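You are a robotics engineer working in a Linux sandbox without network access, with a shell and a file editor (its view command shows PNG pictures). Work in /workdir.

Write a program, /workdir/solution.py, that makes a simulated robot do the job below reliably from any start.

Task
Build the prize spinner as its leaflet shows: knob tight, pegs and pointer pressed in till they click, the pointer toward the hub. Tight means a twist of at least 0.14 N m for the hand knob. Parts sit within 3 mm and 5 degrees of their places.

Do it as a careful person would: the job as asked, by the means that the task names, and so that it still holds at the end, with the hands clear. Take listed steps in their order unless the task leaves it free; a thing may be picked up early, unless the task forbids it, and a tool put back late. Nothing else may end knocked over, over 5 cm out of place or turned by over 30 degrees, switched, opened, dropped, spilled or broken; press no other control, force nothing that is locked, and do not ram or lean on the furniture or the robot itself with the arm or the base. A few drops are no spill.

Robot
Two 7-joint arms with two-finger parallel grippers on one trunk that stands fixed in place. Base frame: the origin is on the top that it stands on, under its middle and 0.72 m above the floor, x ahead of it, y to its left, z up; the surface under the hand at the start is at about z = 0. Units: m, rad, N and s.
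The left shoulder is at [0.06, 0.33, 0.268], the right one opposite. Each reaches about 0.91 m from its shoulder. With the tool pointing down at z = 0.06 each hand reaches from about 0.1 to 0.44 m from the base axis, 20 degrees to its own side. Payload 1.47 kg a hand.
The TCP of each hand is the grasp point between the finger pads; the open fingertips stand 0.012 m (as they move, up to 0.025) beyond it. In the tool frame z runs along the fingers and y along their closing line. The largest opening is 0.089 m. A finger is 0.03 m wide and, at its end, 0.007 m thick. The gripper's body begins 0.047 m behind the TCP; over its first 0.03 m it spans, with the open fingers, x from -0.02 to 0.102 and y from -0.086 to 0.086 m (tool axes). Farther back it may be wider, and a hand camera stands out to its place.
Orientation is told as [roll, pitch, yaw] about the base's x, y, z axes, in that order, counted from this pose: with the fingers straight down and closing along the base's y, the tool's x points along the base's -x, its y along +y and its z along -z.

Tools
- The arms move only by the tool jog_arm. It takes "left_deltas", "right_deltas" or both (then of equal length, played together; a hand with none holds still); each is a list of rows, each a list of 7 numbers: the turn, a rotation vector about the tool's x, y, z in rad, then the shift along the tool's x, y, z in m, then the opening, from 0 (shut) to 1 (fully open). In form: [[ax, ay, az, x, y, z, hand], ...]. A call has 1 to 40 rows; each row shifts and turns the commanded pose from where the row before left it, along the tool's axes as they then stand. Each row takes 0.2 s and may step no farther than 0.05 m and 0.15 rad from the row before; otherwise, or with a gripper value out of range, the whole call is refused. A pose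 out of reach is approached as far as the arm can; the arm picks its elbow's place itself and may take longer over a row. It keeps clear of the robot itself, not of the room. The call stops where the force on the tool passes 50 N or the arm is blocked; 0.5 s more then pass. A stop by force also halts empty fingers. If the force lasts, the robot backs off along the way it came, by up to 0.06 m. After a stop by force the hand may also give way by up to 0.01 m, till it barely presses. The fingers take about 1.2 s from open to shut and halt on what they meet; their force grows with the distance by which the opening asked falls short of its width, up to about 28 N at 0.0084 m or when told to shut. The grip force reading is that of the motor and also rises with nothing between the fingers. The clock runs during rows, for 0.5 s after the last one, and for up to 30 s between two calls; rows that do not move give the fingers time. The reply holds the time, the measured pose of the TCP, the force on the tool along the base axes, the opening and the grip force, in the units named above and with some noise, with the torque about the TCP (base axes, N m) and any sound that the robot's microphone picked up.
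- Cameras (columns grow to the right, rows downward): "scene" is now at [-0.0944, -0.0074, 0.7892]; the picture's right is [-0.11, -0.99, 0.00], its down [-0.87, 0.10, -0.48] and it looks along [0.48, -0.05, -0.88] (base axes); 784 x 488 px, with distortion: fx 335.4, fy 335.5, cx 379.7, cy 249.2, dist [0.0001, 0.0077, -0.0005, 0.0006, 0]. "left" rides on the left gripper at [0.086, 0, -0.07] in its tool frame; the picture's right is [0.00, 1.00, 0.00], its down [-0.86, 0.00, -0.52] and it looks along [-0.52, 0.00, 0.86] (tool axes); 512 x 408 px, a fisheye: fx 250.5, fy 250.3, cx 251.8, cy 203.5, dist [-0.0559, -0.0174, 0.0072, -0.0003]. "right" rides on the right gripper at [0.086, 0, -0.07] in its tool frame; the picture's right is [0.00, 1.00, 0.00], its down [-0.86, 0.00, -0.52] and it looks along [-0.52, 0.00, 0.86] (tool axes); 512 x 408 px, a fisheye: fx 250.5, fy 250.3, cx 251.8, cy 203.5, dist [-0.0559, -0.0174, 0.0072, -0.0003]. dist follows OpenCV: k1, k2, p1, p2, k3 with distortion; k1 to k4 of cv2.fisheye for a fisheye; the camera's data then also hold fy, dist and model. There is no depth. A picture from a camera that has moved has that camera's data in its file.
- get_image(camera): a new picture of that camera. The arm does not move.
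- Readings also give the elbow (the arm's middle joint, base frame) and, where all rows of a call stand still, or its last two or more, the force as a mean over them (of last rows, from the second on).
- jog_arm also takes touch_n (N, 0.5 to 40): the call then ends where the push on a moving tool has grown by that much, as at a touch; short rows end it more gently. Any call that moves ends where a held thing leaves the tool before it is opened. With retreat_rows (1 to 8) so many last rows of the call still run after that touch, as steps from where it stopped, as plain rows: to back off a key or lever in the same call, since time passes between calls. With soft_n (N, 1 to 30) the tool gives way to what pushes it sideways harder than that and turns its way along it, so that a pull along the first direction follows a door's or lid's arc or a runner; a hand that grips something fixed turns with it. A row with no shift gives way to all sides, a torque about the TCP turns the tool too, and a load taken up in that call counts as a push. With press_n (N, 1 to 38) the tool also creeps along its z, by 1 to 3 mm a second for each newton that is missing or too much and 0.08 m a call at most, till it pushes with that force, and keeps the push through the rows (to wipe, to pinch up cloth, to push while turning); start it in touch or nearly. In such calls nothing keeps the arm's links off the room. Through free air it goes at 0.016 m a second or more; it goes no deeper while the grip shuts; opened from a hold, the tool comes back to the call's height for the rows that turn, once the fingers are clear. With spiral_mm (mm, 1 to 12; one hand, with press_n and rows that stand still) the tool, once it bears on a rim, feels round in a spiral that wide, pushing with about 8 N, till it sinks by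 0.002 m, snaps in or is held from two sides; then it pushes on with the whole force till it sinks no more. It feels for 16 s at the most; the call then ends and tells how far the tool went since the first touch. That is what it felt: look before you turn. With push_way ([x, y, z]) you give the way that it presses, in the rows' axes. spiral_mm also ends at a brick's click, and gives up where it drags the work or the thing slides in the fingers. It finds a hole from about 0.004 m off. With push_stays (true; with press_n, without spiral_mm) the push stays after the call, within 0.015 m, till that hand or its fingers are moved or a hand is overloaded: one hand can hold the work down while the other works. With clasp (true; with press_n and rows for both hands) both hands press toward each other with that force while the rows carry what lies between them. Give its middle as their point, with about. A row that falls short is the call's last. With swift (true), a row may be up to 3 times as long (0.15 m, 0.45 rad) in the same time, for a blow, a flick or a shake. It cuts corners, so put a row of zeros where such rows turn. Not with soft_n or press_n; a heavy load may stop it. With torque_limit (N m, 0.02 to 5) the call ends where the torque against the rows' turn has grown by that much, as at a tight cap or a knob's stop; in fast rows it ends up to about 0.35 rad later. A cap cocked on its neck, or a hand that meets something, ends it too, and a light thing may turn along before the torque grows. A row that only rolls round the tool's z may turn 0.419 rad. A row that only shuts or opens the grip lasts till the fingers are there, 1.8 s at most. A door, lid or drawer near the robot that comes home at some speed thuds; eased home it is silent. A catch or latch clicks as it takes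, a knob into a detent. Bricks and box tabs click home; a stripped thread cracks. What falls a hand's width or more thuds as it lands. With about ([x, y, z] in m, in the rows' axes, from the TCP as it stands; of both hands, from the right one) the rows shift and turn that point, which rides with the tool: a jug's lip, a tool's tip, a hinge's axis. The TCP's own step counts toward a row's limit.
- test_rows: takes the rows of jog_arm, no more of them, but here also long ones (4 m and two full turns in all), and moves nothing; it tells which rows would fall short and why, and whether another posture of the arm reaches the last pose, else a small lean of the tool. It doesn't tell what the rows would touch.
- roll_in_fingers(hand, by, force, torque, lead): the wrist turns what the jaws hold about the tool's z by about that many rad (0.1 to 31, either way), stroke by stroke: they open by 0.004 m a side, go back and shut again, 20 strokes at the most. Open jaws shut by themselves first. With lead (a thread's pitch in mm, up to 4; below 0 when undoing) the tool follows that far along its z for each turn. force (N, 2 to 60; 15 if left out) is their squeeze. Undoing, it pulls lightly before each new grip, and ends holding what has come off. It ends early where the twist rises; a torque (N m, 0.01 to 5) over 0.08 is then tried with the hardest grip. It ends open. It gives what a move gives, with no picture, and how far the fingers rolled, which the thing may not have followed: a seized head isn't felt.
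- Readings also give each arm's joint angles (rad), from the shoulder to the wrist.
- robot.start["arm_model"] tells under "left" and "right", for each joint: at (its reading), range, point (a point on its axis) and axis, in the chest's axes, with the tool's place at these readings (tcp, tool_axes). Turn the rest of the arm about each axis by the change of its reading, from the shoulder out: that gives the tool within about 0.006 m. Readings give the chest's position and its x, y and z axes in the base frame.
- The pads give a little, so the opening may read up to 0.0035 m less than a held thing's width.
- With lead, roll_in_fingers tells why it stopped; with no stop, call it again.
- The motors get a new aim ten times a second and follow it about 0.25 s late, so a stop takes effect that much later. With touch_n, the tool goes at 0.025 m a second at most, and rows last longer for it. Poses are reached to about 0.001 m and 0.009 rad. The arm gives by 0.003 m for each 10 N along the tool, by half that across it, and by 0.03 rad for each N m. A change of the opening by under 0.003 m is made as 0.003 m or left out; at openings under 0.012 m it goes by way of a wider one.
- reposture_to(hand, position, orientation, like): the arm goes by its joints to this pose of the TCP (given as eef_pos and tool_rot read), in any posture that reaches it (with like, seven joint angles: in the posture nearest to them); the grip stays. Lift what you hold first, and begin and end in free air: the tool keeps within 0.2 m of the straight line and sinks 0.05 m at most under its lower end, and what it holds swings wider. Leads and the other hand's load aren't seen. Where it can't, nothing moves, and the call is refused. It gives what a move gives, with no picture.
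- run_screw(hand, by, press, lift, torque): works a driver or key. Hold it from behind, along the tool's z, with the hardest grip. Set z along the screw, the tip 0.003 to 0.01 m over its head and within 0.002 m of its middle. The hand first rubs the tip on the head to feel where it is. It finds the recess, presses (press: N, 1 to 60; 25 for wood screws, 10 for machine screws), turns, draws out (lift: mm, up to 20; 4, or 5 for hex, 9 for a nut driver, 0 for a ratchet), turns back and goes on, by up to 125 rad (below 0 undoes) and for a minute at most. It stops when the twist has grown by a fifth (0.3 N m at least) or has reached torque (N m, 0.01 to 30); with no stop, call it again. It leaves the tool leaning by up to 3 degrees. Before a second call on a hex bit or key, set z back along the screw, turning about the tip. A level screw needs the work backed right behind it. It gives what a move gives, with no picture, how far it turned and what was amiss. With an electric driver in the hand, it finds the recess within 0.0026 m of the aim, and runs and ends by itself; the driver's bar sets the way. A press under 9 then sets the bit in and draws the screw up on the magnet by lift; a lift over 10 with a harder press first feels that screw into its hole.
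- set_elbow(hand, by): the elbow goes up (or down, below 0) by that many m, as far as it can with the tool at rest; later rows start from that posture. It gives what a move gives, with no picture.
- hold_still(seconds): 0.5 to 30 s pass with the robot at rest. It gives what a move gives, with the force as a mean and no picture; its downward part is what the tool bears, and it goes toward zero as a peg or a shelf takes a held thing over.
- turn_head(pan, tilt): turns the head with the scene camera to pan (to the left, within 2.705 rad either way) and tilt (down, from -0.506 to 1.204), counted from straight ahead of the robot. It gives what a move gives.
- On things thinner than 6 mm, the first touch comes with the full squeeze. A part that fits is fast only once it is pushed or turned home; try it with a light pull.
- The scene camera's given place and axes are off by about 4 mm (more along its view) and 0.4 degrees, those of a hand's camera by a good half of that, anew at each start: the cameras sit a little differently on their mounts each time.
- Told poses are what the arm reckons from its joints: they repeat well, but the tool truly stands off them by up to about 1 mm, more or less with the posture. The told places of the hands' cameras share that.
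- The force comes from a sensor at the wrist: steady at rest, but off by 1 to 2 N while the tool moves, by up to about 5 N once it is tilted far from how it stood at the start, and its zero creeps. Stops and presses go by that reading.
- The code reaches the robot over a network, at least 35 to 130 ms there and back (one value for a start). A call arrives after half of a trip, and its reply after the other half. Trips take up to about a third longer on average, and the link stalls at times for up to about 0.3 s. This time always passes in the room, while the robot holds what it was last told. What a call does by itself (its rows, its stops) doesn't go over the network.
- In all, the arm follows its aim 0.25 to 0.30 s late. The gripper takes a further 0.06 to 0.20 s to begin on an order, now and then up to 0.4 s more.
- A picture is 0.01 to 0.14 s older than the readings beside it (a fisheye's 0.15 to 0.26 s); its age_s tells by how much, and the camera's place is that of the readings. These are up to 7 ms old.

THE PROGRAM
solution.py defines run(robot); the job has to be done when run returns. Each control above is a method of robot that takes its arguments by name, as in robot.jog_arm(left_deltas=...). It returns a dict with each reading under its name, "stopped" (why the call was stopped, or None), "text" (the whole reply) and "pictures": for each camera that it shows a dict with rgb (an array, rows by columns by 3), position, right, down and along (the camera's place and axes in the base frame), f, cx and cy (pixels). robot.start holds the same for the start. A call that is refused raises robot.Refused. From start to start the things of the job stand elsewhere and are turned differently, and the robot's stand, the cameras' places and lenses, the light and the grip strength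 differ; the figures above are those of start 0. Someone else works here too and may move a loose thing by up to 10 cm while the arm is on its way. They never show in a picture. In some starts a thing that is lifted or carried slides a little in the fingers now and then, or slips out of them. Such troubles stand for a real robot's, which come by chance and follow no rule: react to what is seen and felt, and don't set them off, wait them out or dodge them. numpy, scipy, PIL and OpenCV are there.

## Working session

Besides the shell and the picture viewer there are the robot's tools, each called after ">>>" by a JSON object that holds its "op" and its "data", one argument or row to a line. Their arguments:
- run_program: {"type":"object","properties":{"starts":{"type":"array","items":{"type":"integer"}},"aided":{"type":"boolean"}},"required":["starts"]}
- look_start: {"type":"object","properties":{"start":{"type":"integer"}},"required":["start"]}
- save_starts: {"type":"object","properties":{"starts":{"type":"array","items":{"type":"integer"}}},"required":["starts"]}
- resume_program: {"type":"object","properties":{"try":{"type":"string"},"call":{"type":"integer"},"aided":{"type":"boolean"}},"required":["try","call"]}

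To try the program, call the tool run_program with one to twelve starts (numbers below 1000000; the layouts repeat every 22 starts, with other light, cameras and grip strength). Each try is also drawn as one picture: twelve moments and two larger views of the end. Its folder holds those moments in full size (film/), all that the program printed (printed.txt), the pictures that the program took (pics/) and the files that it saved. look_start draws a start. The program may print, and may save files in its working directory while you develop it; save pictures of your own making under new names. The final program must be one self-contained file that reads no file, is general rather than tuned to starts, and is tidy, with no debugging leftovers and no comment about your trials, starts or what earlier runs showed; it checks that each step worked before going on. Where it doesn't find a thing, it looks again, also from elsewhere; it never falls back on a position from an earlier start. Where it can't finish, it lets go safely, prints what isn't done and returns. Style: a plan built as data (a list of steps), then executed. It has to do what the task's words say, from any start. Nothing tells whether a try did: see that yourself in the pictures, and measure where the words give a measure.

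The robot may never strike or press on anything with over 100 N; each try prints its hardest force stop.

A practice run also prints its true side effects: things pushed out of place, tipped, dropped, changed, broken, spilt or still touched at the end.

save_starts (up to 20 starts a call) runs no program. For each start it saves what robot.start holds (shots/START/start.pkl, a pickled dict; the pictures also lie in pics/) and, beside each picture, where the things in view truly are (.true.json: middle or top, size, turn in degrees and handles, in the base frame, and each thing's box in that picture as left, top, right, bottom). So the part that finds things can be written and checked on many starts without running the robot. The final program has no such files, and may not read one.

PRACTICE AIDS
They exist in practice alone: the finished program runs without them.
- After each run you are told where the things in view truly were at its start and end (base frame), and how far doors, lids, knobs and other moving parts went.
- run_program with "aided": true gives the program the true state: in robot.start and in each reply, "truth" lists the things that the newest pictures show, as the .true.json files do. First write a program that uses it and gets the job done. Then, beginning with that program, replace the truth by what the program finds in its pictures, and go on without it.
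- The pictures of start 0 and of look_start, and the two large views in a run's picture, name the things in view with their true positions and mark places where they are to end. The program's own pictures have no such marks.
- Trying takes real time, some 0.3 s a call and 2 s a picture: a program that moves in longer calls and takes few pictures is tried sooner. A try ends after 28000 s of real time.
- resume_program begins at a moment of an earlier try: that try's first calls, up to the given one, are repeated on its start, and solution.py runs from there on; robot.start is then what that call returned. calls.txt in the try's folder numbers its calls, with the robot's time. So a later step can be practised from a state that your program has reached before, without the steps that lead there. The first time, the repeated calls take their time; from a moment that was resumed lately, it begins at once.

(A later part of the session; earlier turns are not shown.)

```bash
cd /workdir && sed -n 1,420p src/e_work.py
```

```text
# ------------------------------------------------------------------ the work

SEATS = {"collar": 0.0, "bearing": 0.014, "wheel": 0.023, "washer": 0.050, "knob": 0.055}    # over the deck
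AXLE_SHOULDER, AXLE_TIP = 0.0548, 0.062
AXLE = Shape([Prism(circle(3.85, 16), 0, 54.8, 1.5)])
LEAN = 0.2              # lets a hand work close to its shoulder
STATION = -1.5 * SECTOR     # where on the wheel, seen from the axle, the pegs are pressed in
ROCKING = 0.04          # the wheel tips by this angle under a peg that is pressed in
SPINNING = [3 * MM, 3 * MM, 0.1 * MM, 0.002, 0.002, 0.1]
HOLE = Shape([], [trace(circle(3.5, 24), 0)])
SOCKET_RIM = Shape([], [PLINTH.shape.marks])
PEG_DEPTH, TENON_DEPTH, RACK_DEPTH = 0.008, 0.012, 0.0065
PEG_TILT = 0.26         # a tilted peg dips into its hole from farther off
RIM_DEPTH = 3.0 * MM    # how far the rocking wheel's rim sinks under a peg
HOLDING = 0.36          # a peg stays put in the fingers up to this share of their squeeze
TIGHT = 0.18            # N m, with a margin over what is asked


class Workshop:
    """What is known about the kit, and the skills that build it."""

    def __init__(self, robot):
        self.hands = {side: Hand(robot, side) for side in ("left", "right")}
        self.plinth = None
        self.wheel = None           # its pose, once it is on the axle
        self.stack = []             # the parts on the axle
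        self.pegged = []            # the holes that hold a peg
        self.proud = None           # the hole whose peg has not clicked yet
        self.pointer = None         # its pose, once it is in the socket
        self.sighted = {}           # where loose parts were last seen
        self.height_error = 0.0     # by how much the wheel seems too high
        self.peg_offsets = []       # how far beside its hole's seen place each peg went in
        self.far_limit = 0.5        # the leaflets stand beyond this

    # ---- looking

    def seat(self, part):
        return self.plinth.shifted(UP * SEATS[part.name])

    def peg_seat(self, hole):
        return self.wheel @ Pose(HOLES[hole] - UP * PEG_DEPTH)

    def built(self):
        """The shapes and poses of what has been fitted so far."""
        return ([(part.shape, self.wheel if part is WHEEL else self.seat(part)) for part in self.stack]
                + [(PEG.shape, self.peg_seat(hole)) for hole in self.pegged])

    def lookout(self, hand, target, twist, height=0.2, lean=None):
        """A pose from which the hand's camera looks down on target."""
        yaw = hand.outward(target) + twist
        at = level(target) + 0.03 * heading(yaw) + UP * height
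        at[0] = np.clip(at[0], 0.27, self.far_limit - 0.1)
        cramped = np.linalg.norm(level(at - hand.shoulder)) < 0.24
        return Pose(at, downward(yaw, LEAN * cramped * math.cos(twist) if lean is None else lean))

    def overlook(self, hand):
        """Goes to where the hand's camera sees the whole spinner."""
        hand.travel(self.lookout(hand, self.plinth.at, 0.7, 0.21), None if hand.load else FULL_WIDTH)

    def search(self, hand, part, around):
        """Looks for a loose part, first near around and then from other places."""
        for dx, dy, twist in ((0, 0, 0.6), (0, 0.1, 0.6), (0, -0.1, 0.6), (-0.05, 0, 1.5), (0.08, 0, 1.5)):
            hand.travel(self.lookout(hand, around + [dx, dy, 0], twist), FULL_WIDTH)
            view = hand.look()
            found = find(view, part, view.camera.at, 0.22, self.built() if self.plinth else [])
            print("  search", part.name, [(np.round(s.pose.at / MM, 1), round(s.support, 2)) for s in found])  #dbg
            if found:
                self.sighted[part.name] = [sighting.pose for sighting in found]
                return
        raise Trouble(f"the {part.name} is nowhere to be seen")

    def calibrate(self, hand, wheel):
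        """Learns how the hand's camera sits, from four views of the wheel."""
        views = []
        for twist, lean in ((0.7, 0.3), (0.7, -0.2), (2.0, 0.0), (1.35, 0.0)):
            hand.travel(self.lookout(hand, wheel.at, twist, max(0.165, wheel.at[2] + 0.12), lean), FULL_WIDTH)
            views.append(hand.look())
        mount, wheel, miss = calibrate(views, WHEEL.shape, wheel)
        print("  calibrate", hand.side, mount[:3] / MM, np.degrees(mount[3:]), wheel.at / MM, np.degrees(wheel.tilt), miss)  #dbg
        if miss > 0.35 or np.linalg.norm(mount[:3]) > 0.01:
            raise Trouble("the views of the wheel do not agree")
        hand.mount = mount
        return wheel

    def follow(self, hand, view):
        """Updates where the spinner stands from a view; tells by how much it had moved."""
        before = self.plinth
        held = [(hand.load.part.shape, view.tool @ hand.load.hold)] if hand.load else []
        if self.wheel:
            blinds = held + [item for item in self.built() if item[0] is not WHEEL.shape]
            sighting = max((fit([view], WHEEL.shape, self.wheel.spun(angle), SPINNING, 5, blinds)
                            for angle in (0, -0.04, 0.04)), key=lambda sighting: sighting.support)
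            if sighting.support < 0.7:
                sighting = settle_wheel(view, self.wheel, SPINNING, blinds)
            if sighting.support < 0.6:
                sighting = next(iter(find(view, WHEEL, before.at, 0.13, held, [self.wheel.at[2]])), None)
            if not sighting:
                raise Trouble("the wheel is not to be seen on the axle")
            self.wheel = Pose(level(sighting.pose.at) + UP * self.wheel.at[2]).spun(sighting.pose.yaw)
            self.plinth = Pose(level(self.wheel.at) + UP * before.at[2], before.axes)
        else:
            sighting = fit([view], PLINTH.shape, before, ON_BOARD, 5, held + self.built())
            if sighting.support < 0.55:
                sighting = next(iter(find(view, PLINTH, before.at, 0.13, held)), None)
            if not sighting:
                raise Trouble("the plinth is not to be seen")
            self.plinth = Pose(sighting.pose.at).spun(sighting.pose.yaw)
            self.plinth = fit([view], AXLE, self.plinth, [0.5 * MM, 0.5 * MM, 0, 0, 0, 0], 2, held + self.built()).pose
        print("   follow", sighting.pose.at / MM, "yaw %.2f tilt %.2f sup %.2f" % (np.degrees(sighting.pose.yaw), np.degrees(sighting.pose.tilt), sighting.support), sighting.count)  #dbg
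        return np.linalg.norm(level(self.plinth.at - before.at))

    def survey(self, hand):
        """Sees afresh where the spinner stands and which holes hold a peg."""
        self.overlook(hand)
        view = hand.look()
        self.follow(hand, view)
        if self.wheel:
            held = [(hand.load.part.shape, view.tool @ hand.load.hold)] if hand.load else []
            blinds = held + self.built()
            self.plinth = max((fit([view], PLINTH.shape, self.plinth.spun(angle), [0, 0, 0, 0, 0, 0.05], 5, blinds)
                               for angle in np.radians(np.arange(-45, 46, 3))), key=lambda s: s.support).pose
            for hole in range(8):  #dbg
                a = fit([view], HOLE, Pose(self.wheel.place(HOLES[hole])), [MM, MM, 0, 0, 0, 0], 2, held)  #dbg
                b = fit([view], PEG.shape, self.peg_seat(hole), [MM, MM, 0, 0, 0, 0], 2, held + blinds[len(held):len(held) + len(self.stack)])  #dbg
                print("   survey", hole, hole in self.pegged, "hole %.2f %d peg %.2f %d" % (a.support, a.count, b.support, b.count), colours(view, self.wheel.place(HOLES[[hole]])))  #dbg
            print("   plinth yaw %.2f" % np.degrees(self.plinth.yaw))  #dbg

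    def check_hold(self, hand, view):
        """Updates how the held part sits in the fingers."""
        part, hold = hand.load.part, hand.load.hold
        before = view.tool @ hold.shifted(Y * (np.median(hand.middles or [0.0]) - hold.at[1]))
        spread = [2 * MM, 0, 0, 0, 0.02, 0 if part.round else 0.03]
        if part is WHEEL:
            spread = [2 * MM, 2 * MM, 0, 0.01, 0.01, 0.03]
        sighting = max((fit([view], part.shape, before, spread, reach) for reach in (3, 8)), key=lambda s: s.support)
        change = before.inverse() @ sighting.pose  #dbg
        print("   hold", part.name, (sighting.pose.at - before.at) @ view.tool.axes / MM, np.degrees(turn_vector(change.axes)), "sup %.2f" % sighting.support, sighting.count)  #dbg
        if sighting.support < 0.4:
            raise Trouble(f"the {part.name} does not sit right in the fingers")
        hand.load.hold = view.tool.inverse() @ sighting.pose

    # ---- picking up and putting back

    def grasp_pose(self, hand, part, pose):
        outward = hand.outward(pose.at)
        yaw, lean = outward + 0.6, 0.0
        if part is POINTER:
            yaw = pose.yaw + math.pi
        elif part is WASHER and abs(pose.at[2] - RAILS) < 3 * MM:
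            yaw = self.plinth.yaw + math.pi
        elif part is PEG or np.linalg.norm(level(pose.at - hand.shoulder)) < 0.23:
            lean = LEAN
        axes = downward(yaw, lean)
        height = max(part.grip_height, 1 * MM + 0.015 * math.sin(lean))
        return Pose(pose.at + UP * (height + 5 * MM) - axes[:, 2] * (FINGERTIP - 5 * MM), axes)

    def pick(self, hand, part):
        """Takes up a loose part, unless the hand holds it already."""
        if hand.load:
            return
        around = np.array([0.32, 0.28 * hand.sign, 0.0])
        for _ in range(8):
            if not self.sighted.get(part.name):
                self.search(hand, part, around)
            pose = self.sighted[part.name].pop(0)
            over = UP * (part.height - part.grip_height + 0.02)
            hand.travel(self.grasp_pose(hand, part, pose).shifted(over), part.width + 0.026)
            found = find(hand.look(), part, pose.at, 0.025, self.built())
            print("  near", part.name, [(np.round(s.pose.at / MM, 1), round(s.support, 2)) for s in found])  #dbg
            if not found:
                around, self.sighted[part.name] = pose.at, []
                continue
            shift, pose = found[0].pose.at - pose.at, found[0].pose
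            if part is WHEEL:
                pose = Pose(pose.at, turn(UP * pose.yaw))
            if np.linalg.norm(shift) > 6 * MM:
                self.sighted[part.name].insert(0, pose)
                continue
            grasp = self.grasp_pose(hand, part, pose)
            hand.move(grasp.shifted(over))
            if hand.feel_to(grasp, 6):
                hand.grip(0.0)
                print("  gripped", hand.width, (hand.tool.at - grasp.at) / MM)  #dbg
                if -0.004 < hand.width - part.width < 0.0025:
                    view = hand.look()
                    if part is not WHEEL:
                        pose = pose.spun(wrap(tool_yaw(view.tool) - pose.yaw, 2 * math.pi) * part.round)
                    hold = view.tool.inverse() @ pose.shifted(UP * self.height_error)
                    hand.load = Load(part, hold.shifted(-Y * hold.at[1]), pose.shifted(UP * self.height_error))
                    print("   centred by", hold.at[1] / MM)  #dbg
                    if part is not PEG:
                        self.check_hold(hand, view)
                    hand.rise()
                    return
            hand.grip(part.width + 0.026)
            hand.rise()
            around, self.sighted[part.name] = pose.at, []
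        raise Trouble(f"the {part.name} could not be picked up")

    def put_back(self, hand):
        """Sets down what the hand holds where it was taken, and clears the hand away."""
        if hand.load:
            home = hand.load.home
            hand.travel(hand.holding_at(home.shifted(UP * 0.02)))
            if abs(home.at[2] - RACK) < 1.5 * MM:
                hand.tap_in(home.shifted(UP * RACK_DEPTH), 2 * MM)
            hand.feel_to(hand.aim.shifted(UP * (home.at[2] - hand.carried.at[2])), 3)
            hand.release()
        hand.rise()

    def park(self, hand):
        hand.travel(self.lookout(hand, np.array([0.3, 0.28 * hand.sign, 0.0]), 0.7, 0.22))

    # ---- the steps

    def prepare_left(self, hand):
        self.search(hand, WHEEL, np.array([0.35, 0.25, 0.0]))
        self.sighted["wheel"] = [Pose(level(self.calibrate(hand, self.sighted["wheel"][0]).at) + UP * BOARD)]

    def find_plinth(self, hand):
        self.plinth = None
        self.search(hand, PLINTH, np.array([0.31, -0.04, 0.0]))
        self.plinth = self.sighted["plinth"][0]

    def prepare_right(self, hand):
        self.park(self.hands["left"])
        wheel = self.calibrate(hand, self.wheel)
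        self.wheel = Pose(wheel.at).spun(wheel.yaw)
        self.plinth = Pose(wheel.at - UP * SEATS["wheel"], self.plinth.axes)
        self.height_error = self.plinth.at[2] - DECK

    def over_axle(self, hand, height):
        """The held part's pose on the axle's line, at that height over the deck."""
        upright = Pose(self.plinth.at + UP * height)
        if hand.load.part is WHEEL:
            pose = upright.spun(self.plinth.yaw)
            if 0.6 < hand.twist(hand.holding_at(pose)) < 3.5:
                return pose
        return upright.spun(hand.outward(upright.at) + 1.35 - tool_yaw(hand.holding_at(upright)))

    def line_up(self, hand):
        """Brings the held part just over the axle's tip."""
        for _ in range(3):
            tool = hand.holding_at(self.over_axle(hand, AXLE_TIP + 0.015))
            if hand.load.part is WHEEL:
                hand.travel(tool.shifted(Y * 0.13 + UP * 0.04))
                view, known = hand.look(), self.plinth
                if self.follow(hand, view) < 2.5 * MM:
                    self.plinth = known
                self.check_hold(hand, view)
                hand.travel(hand.holding_at(self.over_axle(hand, AXLE_TIP + 0.015)))
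                break
            hand.travel(tool)
            view = hand.look()
            self.check_hold(hand, view)
            if self.follow(hand, view) < 5 * MM:
                break
        hand.move(hand.holding_at(self.over_axle(hand, AXLE_TIP + 2 * MM)), 0.01)

    def thread(self, hand, part):
        """Slides a ring or the wheel down the axle."""
        if part not in self.stack:
            self.pick(hand, part)
            self.line_up(hand)
            if not (hand.feel_to(hand.holding_at(self.over_axle(hand, AXLE_SHOULDER + 2 * MM)), 4)
                    and hand.tap_in(self.over_axle(hand, AXLE_SHOULDER), 3 * MM)):
                hand.move(hand.tool.shifted(UP * 0.012))
                raise Trouble(f"the {part.name} did not slide onto the axle")
            seat = self.seat(part).at[2] + 1.5 * MM
            for _ in range(4):
                hand.feel_to(hand.aim.shifted(UP * (seat - hand.carried.at[2])), 4)
                print("  lowered to", (hand.carried.at - self.plinth.at) / MM, hand.force)  #dbg
                if hand.carried.at[2] < seat + 2.5 * MM:
                    break
            pose = hand.carried
            hand.ease()
            hand.release()
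            hand.rise()
            if part is WHEEL:
                self.wheel = self.seat(WHEEL).spun(pose.yaw - self.plinth.yaw)
            self.stack.append(part)
        else:
            self.overlook(hand)
        self.check_seated(hand, part)

    def check_seated(self, hand, part):
        view = hand.look()
        self.follow(hand, view)
        if part is WHEEL:
            sighting = fit([view], part.shape, self.wheel, FREE)
        else:
            blinds = [(PLINTH.shape, self.plinth)]
            sighting = fit([view], part.shape, self.seat(part), [0.2 * MM, 0.2 * MM, 3 * MM, 0, 0, 0], 3, blinds)
        print("  seated", part.name, (sighting.pose.at - self.seat(part).at) / MM, sighting.support)  #dbg
        if sighting.support < 0.35 or abs(sighting.pose.at[2] - self.seat(part).at[2]) > 3 * MM:
            raise Trouble(f"the {part.name} is not seated")

    def start_thread(self, hand, part):
        """Turns the knob onto the thread until it holds against a light pull."""
        self.pick(hand, part)
        self.line_up(hand)
        hand.tare()
        if hand.feel_to(hand.aim.shifted(UP * -0.008), 2.5):
            raise Trouble("the knob missed the axle")
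        print("  knob touch", (hand.carried.at - self.plinth.at) / MM, hand.force)  #dbg
        hand.jog([hand.aim.spun(-0.1 * n) for n in range(1, 8)], press_n=4)
        print("  knob start", (hand.carried.at - self.plinth.at) / MM, hand.force, hand.torque)  #dbg
        if not hand.tug(4 * MM):
            raise Trouble("the knob has not caught the thread")
        hand.release(0.008)
        self.stack.append(part)

    def screw_on(self, hand, part):
        """Starts the knob on the thread and turns it tight."""
        if part not in self.stack:
            self.start_thread(hand, part)
        on_axle = level(self.plinth.at)
        for _ in range(6):
            height = min(hand.tool.at[2], self.seat(part).at[2] + 0.006 + part.grip_height + FINGERTIP)
            hand.travel(Pose(on_axle + UP * height, downward(hand.outward(on_axle) + 0.8)), part.width + 0.008)
            hand.roll(by=25, force=15, torque=0.2, lead=1.0)
            print("  rolled", (hand.tool.at - self.plinth.at) / MM, hand.stopped, hand.force, hand.twist(hand.tool))  #dbg
            if hand.stopped:
                break
        hand.grip(0.0)
        idle = hand.torque[2]
        for _ in range(8):
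            hand.jog([hand.aim.spun(-0.01)])
            twist = hand.torque[2] - idle
            print("  twist", twist, np.degrees(tool_yaw(hand.tool)), idle)  #dbg
            if twist > TIGHT:
                break
        hand.ease()
        hand.grip(part.width + 0.012)
        if twist <= TIGHT:
            raise Trouble("the knob is not tight yet")
        hand.rise()
        self.check_seated(hand, part)

    def hole_bearing(self, hole):
        """How far the hole lies anticlockwise from the station."""
        return wrap(self.wheel.yaw + bearing(HOLES[hole]) - self.plinth.yaw - STATION)

    def empty_holes(self):
        return [hole for hole in range(len(HOLES)) if hole not in self.pegged]

    def station_hole(self):
        return min(self.empty_holes(), key=lambda hole: abs(self.hole_bearing(hole)))

    def over_hole(self, hand, point, tilt=ROCKING):
        """The tool's pose that holds the peg's end at point, its top tilted outward, with the camera outside."""
        outward = bearing(point - self.wheel.at)
        upright = Pose(point).spun(outward + math.pi - tool_yaw(hand.holding_at(Pose(point))))
        return hand.holding_at(Pose(point, turn(tilt * np.cross(UP, heading(outward))) @ upright.axes))

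    def aim_peg(self, hand):
        """Holds the peg over the next hole and sees both in one picture; gives the hole and its mouth."""
        for _ in range(3):
            if abs(self.hole_bearing(self.station_hole())) > 0.6 * SECTOR:
                self.put_back(hand)
                raise Trouble("the wheel has spun on")
            mouth = self.wheel.place(HOLES[self.station_hole()])
            hand.travel(self.over_hole(hand, mouth + UP * 0.023))
            view = hand.look()
            self.check_hold(hand, view)
            self.follow(hand, view)
            hole = self.station_hole()
            rim = fit([view], HOLE, Pose(self.wheel.place(HOLES[hole])), [MM, MM, 0, 0, 0, 0], 3,
                      [(PEG.shape, view.tool @ hand.load.hold)])
            print("   rim", (rim.pose.at - self.wheel.place(HOLES[hole])) @ view.tool.axes / MM, "sup %.2f" % rim.support, rim.count)  #dbg
            if rim.support > 0.7 and rim.count >= 14 and np.linalg.norm(rim.pose.at - mouth) < 0.012:
                return hole, rim.pose.at
        raise Trouble("the next hole is not to be seen")

    def enter_hole(self, hand, mouth, attempt):
        """Slides the tilted peg across the hole, rights it and pushes lightly; tells whether it sank in."""
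        outward = unit(level(mouth - self.wheel.at))
        along = np.cross(UP, outward)
        side, radial, _ = sunflower(attempt)
        target = mouth + along * (side + sum(self.peg_offsets) / (len(self.peg_offsets) + 0.5)) + outward * radial / 2

        def pose(tilt, out, height):
            return self.over_hole(hand, target + (outward * out + UP * height) * MM, tilt)

        hand.move(pose(PEG_TILT, -1.5, 3), 0.01)
        hand.tare()
        hand.jog([pose(PEG_TILT, -1.5, height) for height in (1.5, 0, -1.2)])
        offset = (hand.carried.at - mouth) @ along
        hand.jog([pose(PEG_TILT, out, -2) for out in (-1.5, -0.9, -0.3, 0.3, 0.9, 0.9)]
                 + [pose(*row) for row in np.linspace([PEG_TILT, 0.9, -2], [ROCKING, 0.2, -3.6], 6)[1:]])
        print("  try %d aim %.2f at %.2f out %.2f F %.1f" % (attempt, (target - mouth) @ along / MM, offset / MM, (hand.carried.at - mouth) @ outward / MM, hand.pressure))  #dbg
        depths, forces = [mouth[2] - hand.carried.at[2]], [hand.pressure]
        firm, softness = max(2.5, forces[0]), 0.0
        steps = hand.push(hand.load.hold.at, target + outward * 0.2 * MM, 1 * MM)
        while firm < 5 and forces[-1] < min(firm + 4.5, 8) and depths[-1] < RIM_DEPTH + PEG_DEPTH:
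            depths.append(mouth[2] - next(steps))
            forces.append(max(hand.pressure, forces[-1]))
            if forces[-1] > firm + 2:
                softness = (depths[-1] - np.interp(firm, forces, depths)) / (forces[-1] - firm)
                if softness < 0.08 * MM:
                    break
        print("   slope %.2f" % (softness / MM))  #dbg
        if softness > 0.18 * MM or hand.clicked:
            self.peg_offsets.append(offset)
            return True
        slid = np.interp(firm, forces, depths) - RIM_DEPTH - 0.08 * MM * (firm - 2.5)
        if abs(slid) > 0.8 * MM:
            print("   slid", slid / MM)  #dbg
            hand.load.hold = hand.load.hold.nudged(np.r_[UP * 0.7 * slid, 0, 0, 0])
        return firm >= 5 and hand.tug(depths[-1] + 4 * MM)

    def wedge_peg(self, hand, mouth, wrings):
        """Pushes the peg on as hard as the fingers can hold it."""
        line = mouth - 0.5 * MM * unit(level(mouth - self.wheel.at))
        for height in hand.push(hand.load.hold.at, line, 1.4 * MM):
            if hand.pressure > HOLDING * hand.squeeze and not hand.clicked:
                hand.wring()
                wrings -= 1
```

```bash
cd /workdir && sed -n 421,900p src/e_work.py; cat src/f_plan.py; cat dev/build.sh dev/dbg.py dev/sum.py dev/off.py
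```

```text
            if hand.clicked or not wrings or height < mouth[2] - RIM_DEPTH - PEG_DEPTH - MM:
                return

    def set_peg(self, hand):
        """Leaves the held peg standing fast in the next hole, between the loosened fingers."""
        for attempt in range(16):
            if hand.load.hold.at[2] < FINGERTIP + PEG.grip_height - 4 * MM:
                self.put_back(hand)
                self.pick(hand, PEG)
            hole, mouth = self.aim_peg(hand)
            if self.enter_hole(hand, mouth, attempt):
                self.wedge_peg(hand, mouth, 3)
                if hand.clicked:
                    break
                if hand.tug(0.011):
                    self.wedge_peg(hand, mouth, 1)
                    break
            else:
                hand.ease(0.01)
        else:
            raise Trouble("the peg does not find its hole")
        self.pegged.append(hole)
        self.proud = None if hand.clicked else hole
        self.wheel = self.wheel.spun(wrap(bearing(hand.carried.at - self.wheel.at) - bearing(self.peg_seat(hole).at - self.wheel.at)))
        hand.ease(2.5 * MM)
        hand.release(1.5 * MM)

    def press_home(self, hand, name, top):
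        """Presses with the shut fingers on the top of a part that stands in its hole, until it clicks."""
        over = Pose(top + UP * (FINGERTIP + 8 * MM), downward(tool_yaw(hand.tool)))
        hand.grip(hand.width + 0.01)
        hand.move(hand.aim.shifted(UP * max(0.0, over.at[2] + 4 * MM - hand.aim.at[2])), 0.01)
        hand.travel(over, 0.0)
        hand.grip(0.0)
        hand.move(over.shifted(UP * -7 * MM))
        hand.tare()
        for height in hand.push(UP * FINGERTIP, top, 1.6 * MM):
            if hand.clicked or hand.pressure > 28 or height < top[2] - 0.014:
                break
        hand.ease(0.012)
        if not hand.clicked:
            raise Trouble(f"the {name} did not click")

    def fit_peg(self, hand, part, number):
        """Presses a peg into the next hole until it clicks."""
        if len(self.pegged) < number:
            if not hand.load:
                self.turn_wheel(hand)
            self.pick(hand, part)
            self.set_peg(hand)
        if self.proud is not None:
            self.press_home(hand, part.name, self.peg_seat(self.proud).at + UP * (part.height + 6 * MM))
            self.proud = None

    def turn_wheel(self, hand):
        """Turns the wheel by its pegs until an empty hole is at the station, or else until it stands as it was put on."""
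        for _ in range(10):
            if self.empty_holes():
                angle = min((SECTOR / 2 - self.hole_bearing(hole)) % (2 * math.pi) for hole in self.empty_holes()) - SECTOR / 2
            else:
                angle = wrap(self.plinth.yaw - self.wheel.yaw)
            if abs(angle) < (SECTOR / 2 if self.empty_holes() else 0.05):
                return
            angle = np.clip(angle, -SECTOR, 1.25 * SECTOR)
            hole = min(self.pegged, key=lambda hole: abs(self.hole_bearing(hole) + angle / 2 - SECTOR / 2))
            self.straddle(hand, hole)
            self.crank(hand, angle)
            self.follow(hand, hand.look())
        raise Trouble("the wheel does not stay where it is turned")

    def straddle(self, hand, hole):
        """Takes a seated peg loosely between the fingers."""
        def around_peg():
            seat = self.peg_seat(hole).at
            return Pose(seat + UP * (PEG.grip_height + 2 * MM + FINGERTIP), downward(bearing(seat - self.wheel.at) + math.pi))

        astray = hand.tool.place(UP * FINGERTIP) - around_peg().place(UP * FINGERTIP)
        if np.linalg.norm(level(astray)) > 6 * MM or astray[2] > 4 * MM:
            for _ in range(3):
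                over = around_peg().shifted(UP * 0.024)
                hand.travel(over, PEG.width + 0.02)
                self.follow(hand, hand.look())
                if np.linalg.norm(level(around_peg().at - over.at)) < 3 * MM:
                    break
            if not hand.feel_to(around_peg(), 4):
                raise Trouble("the fingers met the peg")
            hand.grip(PEG.width + 1.5 * MM)

    def crank(self, hand, angle):
        """Turns the wheel by the peg that stands loosely between the fingers."""
        axle = Pose(self.wheel.at)
        arm = axle.inverse() @ hand.aim
        count = max(1, math.ceil(abs(angle) / 0.07))
        shares = 0.5 - 0.5 * np.cos(np.linspace(0, math.pi, count + 1)[1:])
        hand.jog([axle.spun(angle * share) @ arm for share in shares])
        self.wheel = self.wheel.spun(angle)
        hand.grip(PEG.width + 0.014)
        hand.rise()

    def set_pointer(self, hand):
        """Leaves the held pointer standing in its socket."""
        hand.travel(hand.holding_at(self.plinth @ Pose(SOCKET + UP * 0.025)))
        view = hand.look()
        self.check_hold(hand, view)
        if self.follow(hand, view) > 5 * MM:
            raise Trouble("the spinner has been moved")
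        blinds = self.built() + [(POINTER.shape, view.tool @ hand.load.hold)]
        self.plinth = fit([view], PLINTH.shape, self.plinth, [MM, MM, 0, 0, 0, 0.05], 8, blinds).pose
        socket = fit([view], SOCKET_RIM, self.plinth, [MM, MM, 0, 0, 0, 0], 3, blinds)
        print("  socket", socket.pose.at / MM, np.degrees(socket.pose.yaw), socket.support, socket.count)  #dbg
        if socket.support < 0.6:
            raise Trouble("the socket is not to be seen")
        mouth = socket.pose @ Pose(SOCKET)
        if not hand.feel_to(hand.holding_at(mouth.shifted(UP * 3 * MM)), 4) or not hand.tap_in(mouth, 3 * MM):
            raise Trouble("the pointer missed its socket")
        for height in hand.push(hand.load.hold.at, hand.carried.at, 1.6 * MM):
            if hand.pressure > 5 or height < mouth.at[2] - TENON_DEPTH - 5 * MM:
                break
        if height > mouth.at[2] - TENON_DEPTH / 2:
            hand.ease(0.012)
            raise Trouble("the pointer sticks in its socket")
        self.pointer = mouth.shifted(UP * -TENON_DEPTH)
        hand.ease()
        hand.release(2 * MM)

    def fit_pointer(self, hand, part):
        """Presses the pointer into its socket, its tip toward the hub."""
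        if not self.pointer:
            self.pick(hand, part)
            self.set_pointer(hand)
        self.press_home(hand, part.name, self.pointer.at + UP * (part.height + 2 * MM))

    def inspect(self, hand):
        """Looks the finished spinner over."""
        self.survey(hand)

    def recover(self, hand):
        """Frees the hand after a trouble and looks at the spinner again."""
        if not hand.load and hand.opening < 0.06:
            hand.grip(hand.width + 0.008)
        hand.rise()
        if self.plinth and hand.mount.any():
            self.survey(hand)


# ------------------------------------------------------------------ the plan

@dataclass
class Step:
    name: str
    side: str
    skill: object
    details: tuple = ()
    attempts: int = 5


PLAN = [
    Step("set up the left camera", "left", Workshop.prepare_left),
    Step("find the plinth", "left", Workshop.find_plinth),
    Step("put the collar on the axle", "left", Workshop.thread, (COLLAR,)),
    Step("put the bearing on the axle", "left", Workshop.thread, (BEARING,)),
    Step("put the wheel on the axle", "left", Workshop.thread, (WHEEL,)),
    Step("set up the right camera", "right", Workshop.prepare_right),
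    Step("put the washer on the axle", "right", Workshop.thread, (WASHER,)),
    Step("screw the knob tight", "right", Workshop.screw_on, (KNOB,)),
    *[step for number in range(1, len(HOLES) + 1) for step in (
        Step(f"press in peg {number}", "right", Workshop.fit_peg, (PEG, number)),
        Step(f"turn the wheel on after peg {number}", "right", Workshop.turn_wheel))],
    Step("press in the pointer", "right", Workshop.fit_pointer, (POINTER,)),
    Step("look the spinner over", "right", Workshop.inspect),
    Step("clear the hand away", "right", Workshop.park),
]


def attempt(name, skill, shop, hand, *details):
    """Runs a skill; tells whether it worked."""
    try:
        skill(shop, hand, *details)
    except (Trouble, hand.robot.Refused) as trouble:
        print(f"{name}: {trouble}")
        return False
    return True


def carry_out(step, shop):
    hand = shop.hands[step.side]
    for _ in range(step.attempts):
        if attempt(step.name, step.skill, shop, hand, *step.details):
            return True
        attempt("look again", Workshop.recover, shop, hand)
    attempt("let go", Workshop.put_back, shop, hand)
    return False


def run(robot):
    robot = Spy(robot)  #dbg
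    shop = Workshop(robot)
    first = load_state(shop)  #dbg
    for number, step in enumerate(PLAN):
        if number < first: continue  #dbg
        dump_state(shop, number, robot)  #dbg
        if number >= STOP: return  #dbg
        print("== %s (call %d, look %d, t %.0f)" % (step.name, robot.calls, robot.n, robot.last["t"]))  #dbg
        if not carry_out(step, shop):
            print("Not done: " + "; ".join(left.name for left in PLAN[number:]))
            return
    print("The spinner is built.")
# build.sh [final | - | statefile] [stop step] [extra file]
cd /workdir
if [ "$1" = final ]; then cat src/[a-f]*.py | grep -v '#dbg$' > solution.py; else cat src/[a-f]*.py dev/dbg.py > solution.py
if [ -f "$1" ]; then echo "RESUME = $(cat $1)" >> solution.py; python3 -c "print('call',eval(open('$1').read())['call'])"; fi
if [ -n "$2" ]; then echo "STOP = $2" >> solution.py; fi
if [ -n "$3" ]; then cat $3 >> solution.py; fi
fi
python3 -c "import solution"; wc -l solution.py

# ---- development only
import pickle
np.set_printoptions(precision=4, suppress=True, linewidth=200)
class Spy:
    def __init__(s, robot):
        s.r = robot; s.start = robot.start; s.Refused = robot.Refused; s.last = robot.start; s.n = 0; s.calls = 0; s.truth = robot.start.get('truth', [])
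    def __getattr__(s, name):
        def call(**kw):
            rep = getattr(s.r, name)(**kw); s.calls += 1
            if 'truth' in rep: s.truth = rep['truth']
            if name == 'get_image':
                cam = kw['camera']; p = rep['pictures'][cam]
                pickle.dump((p, {k: v for k, v in s.last.items() if k not in ('pictures', 'truth', 'arm_model')}, rep.get('truth')), open(f'look{s.n:03d}_{cam}.pkl', 'wb'))
                s.n += 1
                if 'truth' in rep:
                    tcp = np.array(s.last[cam + '_eef_pos'])
                    print('   T look', s.n - 1, np.round(tcp * 1000).tolist(), [(t['name'].split()[-1], *np.round(np.array(t['centre']) * 1000).astype(int).tolist(), t['tilt']) for t in rep['truth'] if np.linalg.norm(np.array(t['centre']) - tcp + [0, 0, .025]) < .04])
                hs = [l for l in rep['text'].split('\n') if l.startswith('heard')]
                if hs: print('   ~ (image)', hs)
            elif name != 'test_rows':
                s.last = rep
                ex = [l for l in rep['text'].split('\n') if not l.startswith(('t:', 'left_', 'right_', 'chest', 'head pan', 'left joints', 'right joints'))]
                ex = [l for l in ex if 'changed by as much as was asked' not in l]
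                if ex: print('   ~', s.calls, name, [e[:260] for e in ex])
            return rep
        return call
def dump_state(shop, number, robot):
    P = lambda p: None if p is None else (p.at.tolist(), p.axes.tolist())
    st = dict(number=number, call=robot.calls + BASE_CALL, plinth=P(shop.plinth), wheel=P(shop.wheel), stack=[p.name for p in shop.stack], pegged=list(shop.pegged), offsets=[float(a) for a in shop.peg_offsets],
              sighted={k: [P(p) for p in v] for k, v in shop.sighted.items()},
              other={k: (v.tolist() if isinstance(v, np.ndarray) else v) for k, v in shop.__dict__.items() if isinstance(v, (float, int, np.ndarray))},
              hands={s: dict(mount=P(h.mount) if isinstance(h.mount, Pose) else h.mount.tolist(), aim=P(h.aim), opening=float(h.opening), places=[P(q) for q in h.camera_places], middles=[float(m) for m in h.middles]) for s, h in shop.hands.items()})
    st['other'] = {k: float(v) if isinstance(v, np.floating) else v for k, v in st['other'].items()}
    open(f'state{number:02d}.txt', 'w').write(repr(st))
def load_state(shop):
    global BASE_CALL
    st = RESUME
    if not st: return 0
    BASE_CALL = st['call']
    P = lambda p: None if p is None else Pose(np.array(p[0]), np.array(p[1]))
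    parts = {p.name: p for p in (COLLAR, BEARING, WHEEL, WASHER, KNOB)}
    shop.plinth, shop.wheel, shop.stack, shop.pegged = P(st['plinth']), P(st['wheel']), [parts[n] for n in st['stack']], st['pegged']
    shop.peg_offsets = st.get('offsets', [])
    shop.sighted = {k: [P(p) for p in v] for k, v in st['sighted'].items()}
    for k, v in st['other'].items(): setattr(shop, k, np.array(v) if isinstance(v, list) else v)
    for s, h in st['hands'].items():
        hand = shop.hands[s]; hand.mount = P(h['mount']) if len(h['mount']) == 2 else np.array(h['mount']); hand.opening = h['opening']
        hand.camera_places = [P(q) for q in h.get('places', [])]
        hand.middles = h.get('middles', [])
        if h['aim']: hand.aim = P(h['aim'])
    return st['number']
BASE_CALL = 0
RESUME = None
STOP = 99
_run = run
def run(robot):
    try: _run(robot)
    except Exception:
        import traceback; print(traceback.format_exc())
    print("\n" * 3000)
import sys,re
# compact log: sum.py run [from-regex [to-regex]] ; env K=regex keeps only those lines
import os
def fold(run):
    out=[];buf=[]
    for l in open(run+'/printed.txt'):
        if not l.strip(): continue
        l=re.sub(r'(\d\.\d\d)\d+',r'\1',l.rstrip()); l=re.sub(r'\s+',' ',l).replace('[ ','[').replace(' ]',']').replace('array','').replace('.0,',',').replace('.0]',']')
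        m=re.match(r' push z (\S+) F (\S+) side \[(\S+) (\S+)\] f \[(\S+) (\S+)\]',l)
        if m: buf.append(('w' if m[3]=='0' else '')+f'{float(m[1]):.1f}/{m[2]}'); continue
        if 'heard: snap' in l: buf.append('SNAP'); continue
        if l.startswith((' slope',' slid')): buf.append('<'+l[1:]+'>'); continue
        if l.startswith(' tug'): buf.append('t'+l[5:].replace(' ','/')); continue
        m=re.match(r' tap (\d+) \[(\S+) (\S+) (\S+)\] (\S+)',l)
        if m: buf.append(f'#{m[1]}({m[2]},{m[3]}){m[4]}/{m[5]}'); continue
        if buf:
            if out[-1].startswith(' try'): out[-1]+=' | '+' '.join(buf)
            else: out.append('   > '+' '.join(buf))
            buf=[]
        out.append(l[:230])
    return out
if __name__=='__main__':
    out=fold(sys.argv[1]); a=sys.argv[2:]
    if a:
        i=next(i for i,l in enumerate(out) if re.search(a[0],l)); out=out[i:]
        if a[1:]:
            j=next((i for i,l in enumerate(out) if i and re.search(a[1],l)),len(out)); out=out[:j]
    if os.environ.get('K'): out=[l for l in out if re.search(os.environ['K'],l)]
    if os.environ.get('D'): out=[l for l in out if not re.search(os.environ['D'],l)]
    print('\n'.join(out))
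import sys,glob,pickle,re
sys.path.insert(0,'/workdir/dev')
for f in sorted(glob.glob('/workdir/src/[a-c]*.py')): exec(open(f).read())
from geo import save
np.set_printoptions(precision=2,suppress=True,linewidth=220)
def loadview(path,mount=np.zeros(6)):
    p,r,tr=pickle.load(open(path,'rb')); side='left' if 'left' in path.split('/')[-1] else 'right'
    tool=Pose(np.array(r[side+'_eef_pos']),Rotation.from_euler('xyz',r[side+'_tool_rot']).as_matrix()@TOOL_DOWN)
    v=View(p,tool,mount); v.blinds.append((finger_shape(r[side+'_width']),tool)); v.truth=tr; v.side=side; v.reply=r; return v
def look(run,n,mount=np.zeros(6)): return loadview(glob.glob(f'/workdir/runs/{run}/look{n:03d}_*.pkl')[0],mount)
def oldview(path,side,width,mount=np.zeros(6)):
    p,r=pickle.load(open(path,'rb'))
    A=np.array([[0,1,0],[-.857,0,-.515],[-.515,0,.857]]).T
    u,_,vt=np.linalg.svd(np.array([p['right'],p['down'],p['along']]).T); R=(u@vt)@A.T
    tool=Pose(np.array(p['position'])-R@[.086,0,-.07],R)
    v=View(p,tool,mount); v.blinds.append((finger_shape(width),tool)); v.truth=r.get('truth'); return v
def draw(v,items,centre=None,half=40,k=8,gamma=1.):
    im=(255*(np.clip(v.image,0,255)/255)**gamma).astype(np.uint8)
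    if centre is None: c=np.array([256,204]); x0,y0=0,0; crop=im
    else:
        c=v.project(centre[None])[0].round().astype(int); x0,y0=c-half
        crop=cv2.copyMakeBorder(im,200,200,200,200,cv2.BORDER_CONSTANT)[y0+200:y0+200+2*half,x0+200:x0+200+2*half]
    crop=cv2.resize(crop,None,fx=k,fy=k,interpolation=cv2.INTER_CUBIC)
    for shape,pose,*bl in items:
        m=v.match(shape,pose,1.5,*bl)
        for p,q,w in zip(v.project(pose.place(m.points)),m.pixels,m.weights):
            a=tuple(int(t) for t in (p-[x0,y0]+.5)*k); b=tuple(int(t) for t in (q-[x0,y0]+.5)*k)
            cv2.circle(crop,a,1,(0,255,0) if w>.3 else (255,0,255),-1)
            if w>.3 and k>3: cv2.line(crop,a,b,(0,255,255),1)
    return crop
```

```bash
cd /workdir && ls runs | tail -8; ls runs/038_start1 | grep -v look | head -50; for s in 1 2 3; do python3 dev/x5.py runs/038_start$s; done; cat dev/x5.py
```

```text
034_start0
035_start0
036_start0
037_start0
038_start0
038_start1
038_start2
038_start3
calls.txt
film
film.png
pics
printed.txt
solution.py
state00.txt
state01.txt
state02.txt
state03.txt
state04.txt
state05.txt
state06.txt
state07.txt
state08.txt
state09.txt
state10.txt
state11.txt
state12.txt
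state13.txt
state14.txt
state15.txt
state16.txt
state17.txt
state18.txt
state19.txt
state20.txt
state21.txt
state22.txt
state23.txt
state24.txt
state25.txt
state26.txt
look00 3 [0] 
ook039 404 [0] -19:3/76
ook043 430 [0] -22:3/76
ook044 439 [0] -25:3/76
ook045 448 [0] -26:3/76
ook046 471 [0] -18:4/76 29:2/76
ook050 510 [0] -19:3/75 29:4/76 72:2/76
ook053 528 [0] -19:3/75 29:3/76 72:2/76
ook054 551 [0] -19:3/76 29:3/75 72:3/76 112:2/76
ook058 576 [0] -14:3/76 34:3/75 76:3/76 116:2/76
ook059 598 [0] -18:4/76 29:3/76 73:3/75 113:3/76 152:2/76
ook063 634 [0] -18:2/76 29:4/76 73:3/76 113:3/75 152:3/76 -166:2/76
ook067 664 [0] -15:2/76 33:4/76 76:3/76 115:2/75 154:3/76 -164:2/76
ook068 674 [0] -16:2/76 32:4/76 75:3/76 115:2/75 154:3/76 -164:2/76
ook069 684 [0] -21:2/76 28:4/76 71:3/76 112:2/75 150:2/76 -168:2/76
ook070 695 [0] -18:2/76 30:4/76 74:3/76 113:2/75 152:2/76 -166:2/76
ook071 718 [0] -19:3/75 30:2/76 73:3/76 113:2/76 152:2/75 -166:2/76 -122:2/76
ook078 769 [0] -71:1/76 -19:3/75 29:3/75 73:2/76 113:3/76 152:2/76 -166:2/75 -122:2/76
ook081 785 [0] -71:1/76 -19:3/75 29:2/75 73:2/76 113:3/76 152:2/76 -166:2/75 -122:2/76
{'name': 'spinner plinth', 'centre': [0.295, -0.073, 0.055], 'size': [0.18, 0.23, 0.086], 'yaw': -92.0, 'tilt': 0, 'foot_top_z': [0.012, 0.098]}
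look00 3 [0] 
ook044 452 [0] -23:2/76
ook048 479 [0] -24:2/76
ook049 489 [0] -28:2/76
ook050 511 [0] -22:1/76 12:2/76
ook054 539 [0] -24:1/76 11:1/76
ook055 549 [0] -26:1/76 9:1/76
ook056 572 [0] -23:2/75 12:1/76 50:1/76
ook060 601 [0] -21:1/75 14:1/76 52:1/76
ook061 623 [0] -22:3/76 12:1/75 51:1/76 97:1/76
ook068 680 [0] -23:1/76 12:2/76 50:1/75 97:1/76 157:1/76
ook072 718 [0] -23:4/75 11:1/76 50:2/76 97:1/75 157:1/76 -143:1/76
ook077 822 [0] -23:3/75 11:1/76 50:2/76 97:1/75 156:1/76 -143:1/76
ook081 866 [0] -23:3/75 11:1/76 50:2/76 97:1/75 157:1/76 -143:1/76
ook082 956 [0] -23:3/75 11:1/76 49:2/76 97:0/75 156:0/76 -144:1/77
ook086 1052 [0] -23:2/75 11:1/76 49:2/76 96:0/75 156:0/76 -144:1/77
ook090 1151 [0] -23:2/75 11:1/76 49:1/76 96:0/75 156:0/76 -144:0/77
ook094 1246 [0] -23:1/75 11:1/76 49:1/76 96:0/75 156:0/76 -144:0/77
ook098 1341 [0] -24:1/75 11:1/76 49:1/76 96:0/75 155:0/76 -144:0/77
ook102 1439 [0] -24:1/75 11:1/76 49:1/76 96:0/75 154:0/76 -145:0/77
ook106 1538 [0] -24:0/75 11:1/76 49:1/76 95:0/75 154:0/76 -145:0/77
ook114 1734 [0] -24:0/75 11:1/76 49:1/76 96:0/75 154:0/76 -144:0/77
ook118 1830 [0] -24:0/75 11:0/76 49:1/76 96:0/75 154:0/76 -144:0/77
ook122 1927 [0] -24:0/75 11:0/76 49:1/76 95:0/75 154:0/76 -145:0/77
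ook126 2023 [0] -24:0/75 10:0/76 48:0/76 95:0/75 153:0/76 -145:0/77
ook130 2120 [0] -25:0/75 9:0/76 48:0/76 94:0/75 153:0/76 -146:0/77
ook135 2154 [0] -25:0/75 9:0/76 47:0/76 93:0/75 152:0/76 -147:0/77
ook140 2315 [0] -25:0/75 9:0/76 47:0/76 94:0/75 152:0/76 -146:0/77
ook144 2411 [0] -25:0/75 9:0/76 47:0/76 93:0/75 152:0/76 -147:0/77
ook149 2509 [0] -25:0/75 9:0/76 46:0/76 92:0/75 151:0/76 -147:0/77
ook159 2708 [0] -26:0/75 8:0/76 46:0/76 91:0/75 150:0/76 -147:0/77
ook168 2906 [0] -26:0/75 8:0/76 46:0/76 91:0/75 150:0/76 -148:0/77
ook173 2985 [0] -62:4/75 -26:0/75 8:0/76 45:0/76 91:0/75 150:0/77 -148:0/77
ook174 2994 [0] -24:2/75 11:0/75 48:0/76 95:0/76 155:0/75 -143:0/77 -96:0/77
ook181 3042 [0] -58:0/77 -23:1/76 12:2/75 50:0/75 97:0/76 158:0/76 -142:0/75 -96:0/77
{'name': 'spinner plinth', 'centre': [0.325, -0.092, 0.055], 'size': [0.18, 0.23, 0.086], 'yaw': -91.0, 'tilt': 0, 'foot_top_z': [0.012, 0.098]}
look00 3 [0] 
ook039 409 [0] -17:2/75
ook043 435 [0] -12:1/75
ook044 445 [0] -9:1/75
ook045 455 [0] -8:1/75
ook046 477 [0] -17:3/76 29:1/75
ook050 506 [0] -21:2/76 25:1/75
ook051 516 [0] -24:2/76 23:1/75
ook052 538 [0] -18:3/76 28:2/76 70:1/75
ook056 566 [0] -15:3/76 30:2/76 72:1/75
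ook057 575 [0] -13:3/76 32:2/76 75:1/75
ook058 598 [0] -17:1/75 29:3/76 71:2/76 111:1/75
ook062 627 [0] -15:1/75 31:3/76 73:2/76 112:1/75
ook063 649 [0] -18:4/76 28:1/75 70:3/76 110:2/76 150:1/75
ook067 676 [0] -20:3/76 27:1/75 69:2/76 109:2/76 148:1/75
ook068 686 [0] -21:3/76 25:1/75 68:2/76 107:1/76 147:1/75
ook069 712 [0] -17:3/75 29:3/76 71:1/75 111:2/76 151:1/76 -166:1/75
ook073 738 [0] -21:3/75 25:3/76 68:1/75 108:2/76 147:1/76 -170:1/75
ook074 747 [0] -23:3/75 23:3/76 66:1/75 106:2/76 146:1/76 -172:1/75
ook075 757 [0] -18:3/75 28:3/76 71:1/75 110:2/76 151:1/76 -167:1/75
ook076 766 [0] -18:3/75 28:3/76 70:1/75 110:2/76 150:1/76 -168:1/75
ook077 775 [0] -21:3/75 26:3/76 68:1/75 109:2/76 148:1/76 -170:1/75
ook078 798 [0] -17:2/75 29:3/75 71:2/76 111:1/75 151:2/76 -166:1/76 -119:1/75
ook085 848 [0] -67:1/75 -16:1/75 29:1/75 72:2/75 111:2/76 151:0/76 -165:1/76 -118:1/76
{'name': 'spinner plinth', 'centre': [0.299, -0.072, 0.055], 'size': [0.18, 0.23, 0.086], 'yaw': -91.0, 'tilt': 0, 'foot_top_z': [0.012, 0.098]}
import pickle,glob,sys,numpy as np
last=None
for f in sorted(glob.glob(sys.argv[1]+'/look*.pkl')):
    p,r,tr=pickle.load(open(f,'rb'))
    if not tr: continue
    w=[t for t in tr if 'painted' in t['name']]
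    pg=[t for t in tr if 'peg' in t['name'] and .07<t['centre'][2]<.0785]
    pg.sort(key=lambda t:(np.degrees(np.arctan2(t['centre'][1]+.082,t['centre'][0]-.278))+80)%360)
    s=' '.join('%d:%d/%.0f'%(np.degrees(np.arctan2(t['centre'][1]+.082,t['centre'][0]-.278)),t['tilt'],t['centre'][2]*1000) for t in pg)
    if s!=last: print(f[-16:-10],'%.0f'%r['t'],[t['tilt'] for t in w],s)
    last=s
print(tr[0])
```

```bash
cd /workdir && D='T look' python3 dev/sum.py runs/038_start1 'set up the left' 'press in peg 2' | cut -c1-330
```

```text
== set up the left camera (call 0, look 0, t 0)
 search wheel [(([403. , 281.2, 11.4]), 0.97)]
 calibrate left [-0.77 -2.02 -2.04] [0.03 -0.13 -0.06] [400.49 278.54 12.71] 0.11 0.27
== find the plinth (call 10, look 5, t 12)
 search plinth [(([270.5, -71.5, 35.7]), 0.94)]
== put the collar on the axle (call 12, look 6, t 16)
 search collar [(([228.1, 334.3, 12.]), 0.86)]
 near collar [(([229.1, 334.2, 12.]), 0.91)]
 gripped 0.02 [-0.37 -0.16 0.29]
 centred by -0.23
 hold collar [-0.17 0.00 -0.03] [0. -0.58 0.] sup 0.71 55
 hold collar [0.11 -0. 0.02] [-0. 0.71 -0.] sup 0.75 55
 follow [270.40 -71.86 35.79] yaw -1.13 tilt 0.23 sup 0.90 124
   > #0(0.1,-0.1)-0.2/0.9 #0(0.3,-0.1)-0.3/2.4 #1(0.2,0.1)-1.7/0.1 #1(0.2,-0.)-2.8/-0.2 #1(0.1,-0.1)-3.8/-0.3
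 lowered to [0.33 0.13 1.32] [-0.2 0.3 0.2]
 follow [270.64 -71.73 35.89] yaw -1.17 tilt 0.09 sup 0.92 149
 seated collar [-0.22 0.12 0.84] 0.80
== put the bearing on the axle (call 38, look 11, t 49)
 search bearing [(([226.8, 259.2, 12.]), 0.94)]
 near bearing [(([227.3, 259.3, 12.]), 0.87)]
 gripped 0.02 [0.53 0.13 0.51]
 centred by 0.06
 hold bearing [-0.43 -0.00 -0.08] [-0. 0.68 -0.] sup 0.80 52
 hold bearing [-0.07 -0. -0.01] [-0. -1.61 0.] sup 0.90 52
 follow [270.67 -71.64 36.21] yaw -1.13 tilt 0.16 sup 0.93 107
   > #0(-0.4,-0.)-1.1/-0.1 #0(-0.3,-0.1)-2.2/-0.2 #0(-0.4,0.1)-3.3/0.0
 lowered to [0.33 0.12 14.86] [0.5 0.2 0.2]
 follow [270.72 -71.82 35.99] yaw -1.17 tilt 0.06 sup 0.91 135
 seated bearing [-0.04 -0.37 -0.88] 0.74
== put the wheel on the axle (call 62, look 16, t 78)
 near wheel [(([400.2, 278.6, 13.1]), 0.96)]
 gripped 0.03 [-0.31 -0.26 0.04]
 centred by -0.07
 hold wheel [-0.08 -0.00 -0.00] [0.08 0.19 0.38] sup 0.93 184
 follow [271.39 -72.78 33.91] yaw -1.02 tilt 0.16 sup 0.93 65
 hold wheel [0.82 0.09 -0.00] [-0.04 -0.06 3.49] sup 0.95 181
   > #0(0.6,-0.1)1.6/5.8 #1(0.,-0.4)1.4/3.9 #2(0.,-1.2)1.8/4.3 #3(0.3,0.3)1.8/4.0 #4(-0.6,-0.3)-0./0.0 #4(-0.5,-0.2)-1.8/0.1 #4(-0.6,-0.3)-2.2/-0.1 #4(-0.6,-0.5)-4.1/-0.1
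 lowered to [-0.66 -0.47 25.56] [-0.2 0. -1.3]
 follow [270.90 -71.64 59.08] yaw -1.05 tilt 0.09 sup 0.93 214
 seated wheel [-0.23 -0.09 0.49] 0.93
== set up the right camera (call 90, look 20, t 113)
 calibrate right [2.03 2.46 -1.93] [-0.20 0.21 0.11] [270.95 -71.55 60.20] 0.18 0.13
== put the washer on the axle (call 99, look 24, t 128)
 search washer [(([355. , -391.3, 20.]), 0.88)]
 near washer [(([353., -392., 20.]), 0.82)]
 gripped 0.02 [-0.57 0.40 -0.2]
 centred by 0.41
 hold washer [1.25 0. 0.00] [0. 1.23 -0.] sup 0.90 50
 hold washer [-0.03 0. 0.00] [0. 0.28 0.] sup 0.84 50
 follow [271.00 -71.51 60.26] yaw -1.07 tilt 0.11 sup 0.93 199
   > #0(-0.,-0.1)-0.3/1.2 #0(-0.1,-0.2)-2.7/-0.1 #0(-0.2,0.1)-3.9/0.7
 lowered to [-0.41 0.31 51.69] [-0.8 -0.3 -0.6]
 follow [270.97 -71.69 60.17] yaw -1.07 tilt 0.11 sup 0.96 220
 seated washer [0.14 0.04 -0.10] 0.94
== screw the knob tight (call 123, look 29, t 157)
 search knob [(([356.6, -313.4, 12.]), 0.83)]
 near knob [(([356.3, -313.4, 12.]), 0.83)]
 gripped 0.03 [0.38 0.13 0.4]
 centred by -0.05
 hold knob [1.47 -0. 0.00] [-0. 1.93 -0.] sup 0.77 42
 hold knob [-0.02 -0. 0.00] [0. -0.48 0.] sup 0.80 42
 follow [270.68 -71.69 60.17] yaw -1.06 tilt 0.09 sup 0.94 187
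 knob touch [0.11 -0.55 61.35] [-0.2 0.1 0.1]
 knob start [-0.14 -0.48 61.25] [-0.6 -0.4 2.9] [-0.13 -0.02 0.03]
   > t0.0/1.0 t0.0/-2.1
 ~ 146 roll_in_fingers ['fingers rolled: 16.93', 'strokes: 6']
 rolled [-0.08 -0.30 89.09] None [-0.4 0.2 0.1] 5.85
 ~ 150 roll_in_fingers ['fingers rolled: 16.93', 'strokes: 6']
 rolled [-0.18 -0.40 86.89] None [-0.3 0.4 -0.2] 5.85
 ~ 154 roll_in_fingers ['fingers rolled: 2.70', 'strokes: 3', 'stopped: the twist at the wrist rose to the torque asked for']
 rolled [-0.58 -0.40 86.79] the twist at the wrist rose to the torque asked for [-0.2 0.5 0.2] 1.88
 twist 0.21 158.59 -0.01
 follow [270.70 -72.07 60.19] yaw -1.65 tilt 0.13 sup 0.94 177
 seated knob [-0.19 -0.08 -0.00] 0.75
== press in peg 1 (call 160, look 34, t 354)
 search peg [(([270.8, -332.7, 14.]), 1.0), (([271.8, -274.4, 14.]), 1.0), (([211.6, -273.2, 14.]), 1.0), (([269.6, -390.7, 14.]), 1.0), (([273. , -216.1, 14.]), 1.0), (([212.7, -214.9, 14.]), 1.0), (([210.5, -331.4, 14.]), 1.0)]
 near peg [(([271.3, -332.5, 14.]), 1.0)]
 gripped 0.01 [-0.03 0.03 0.29]
 centred by -0.20
 hold peg [0.59 -0.00 0.12] [0. 0.45 -0.] sup 0.85 57
 follow [270.78 -71.89 60.27] yaw -1.59 tilt 0.02 sup 0.90 60
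 rim [0.11 0.11 0.01] sup 1.00 24
 try 0 aim 0.00 at 0.71 out 0.59 F 2.9 | 66.1/5.6 <slope 0.07>
 hold peg [0.30 -0.00 0.05] [0. 1.18 -0.] sup 0.73 59
 follow [270.21 -71.44 60.25] yaw 1.00 tilt 0.02 sup 0.96 58
 rim [0.14 0.12 0.02] sup 1.00 24
 try 1 aim -0.18 at -0.02 out 0.19 F 0.4 | 65.6/2.0 64.7/3.2 64.4/4.4 64.0/5.9 63.9/6.5 63.5/8.8 <slope 0.27> 62.6/9.1 61.9/11.3 SNAP w58.7/4.2
== turn the wheel on after peg 1 (call 194, look 39, t 399)
 follow [270.40 -71.46 60.23] yaw 43.66 tilt 0.06 sup 0.96 137
```

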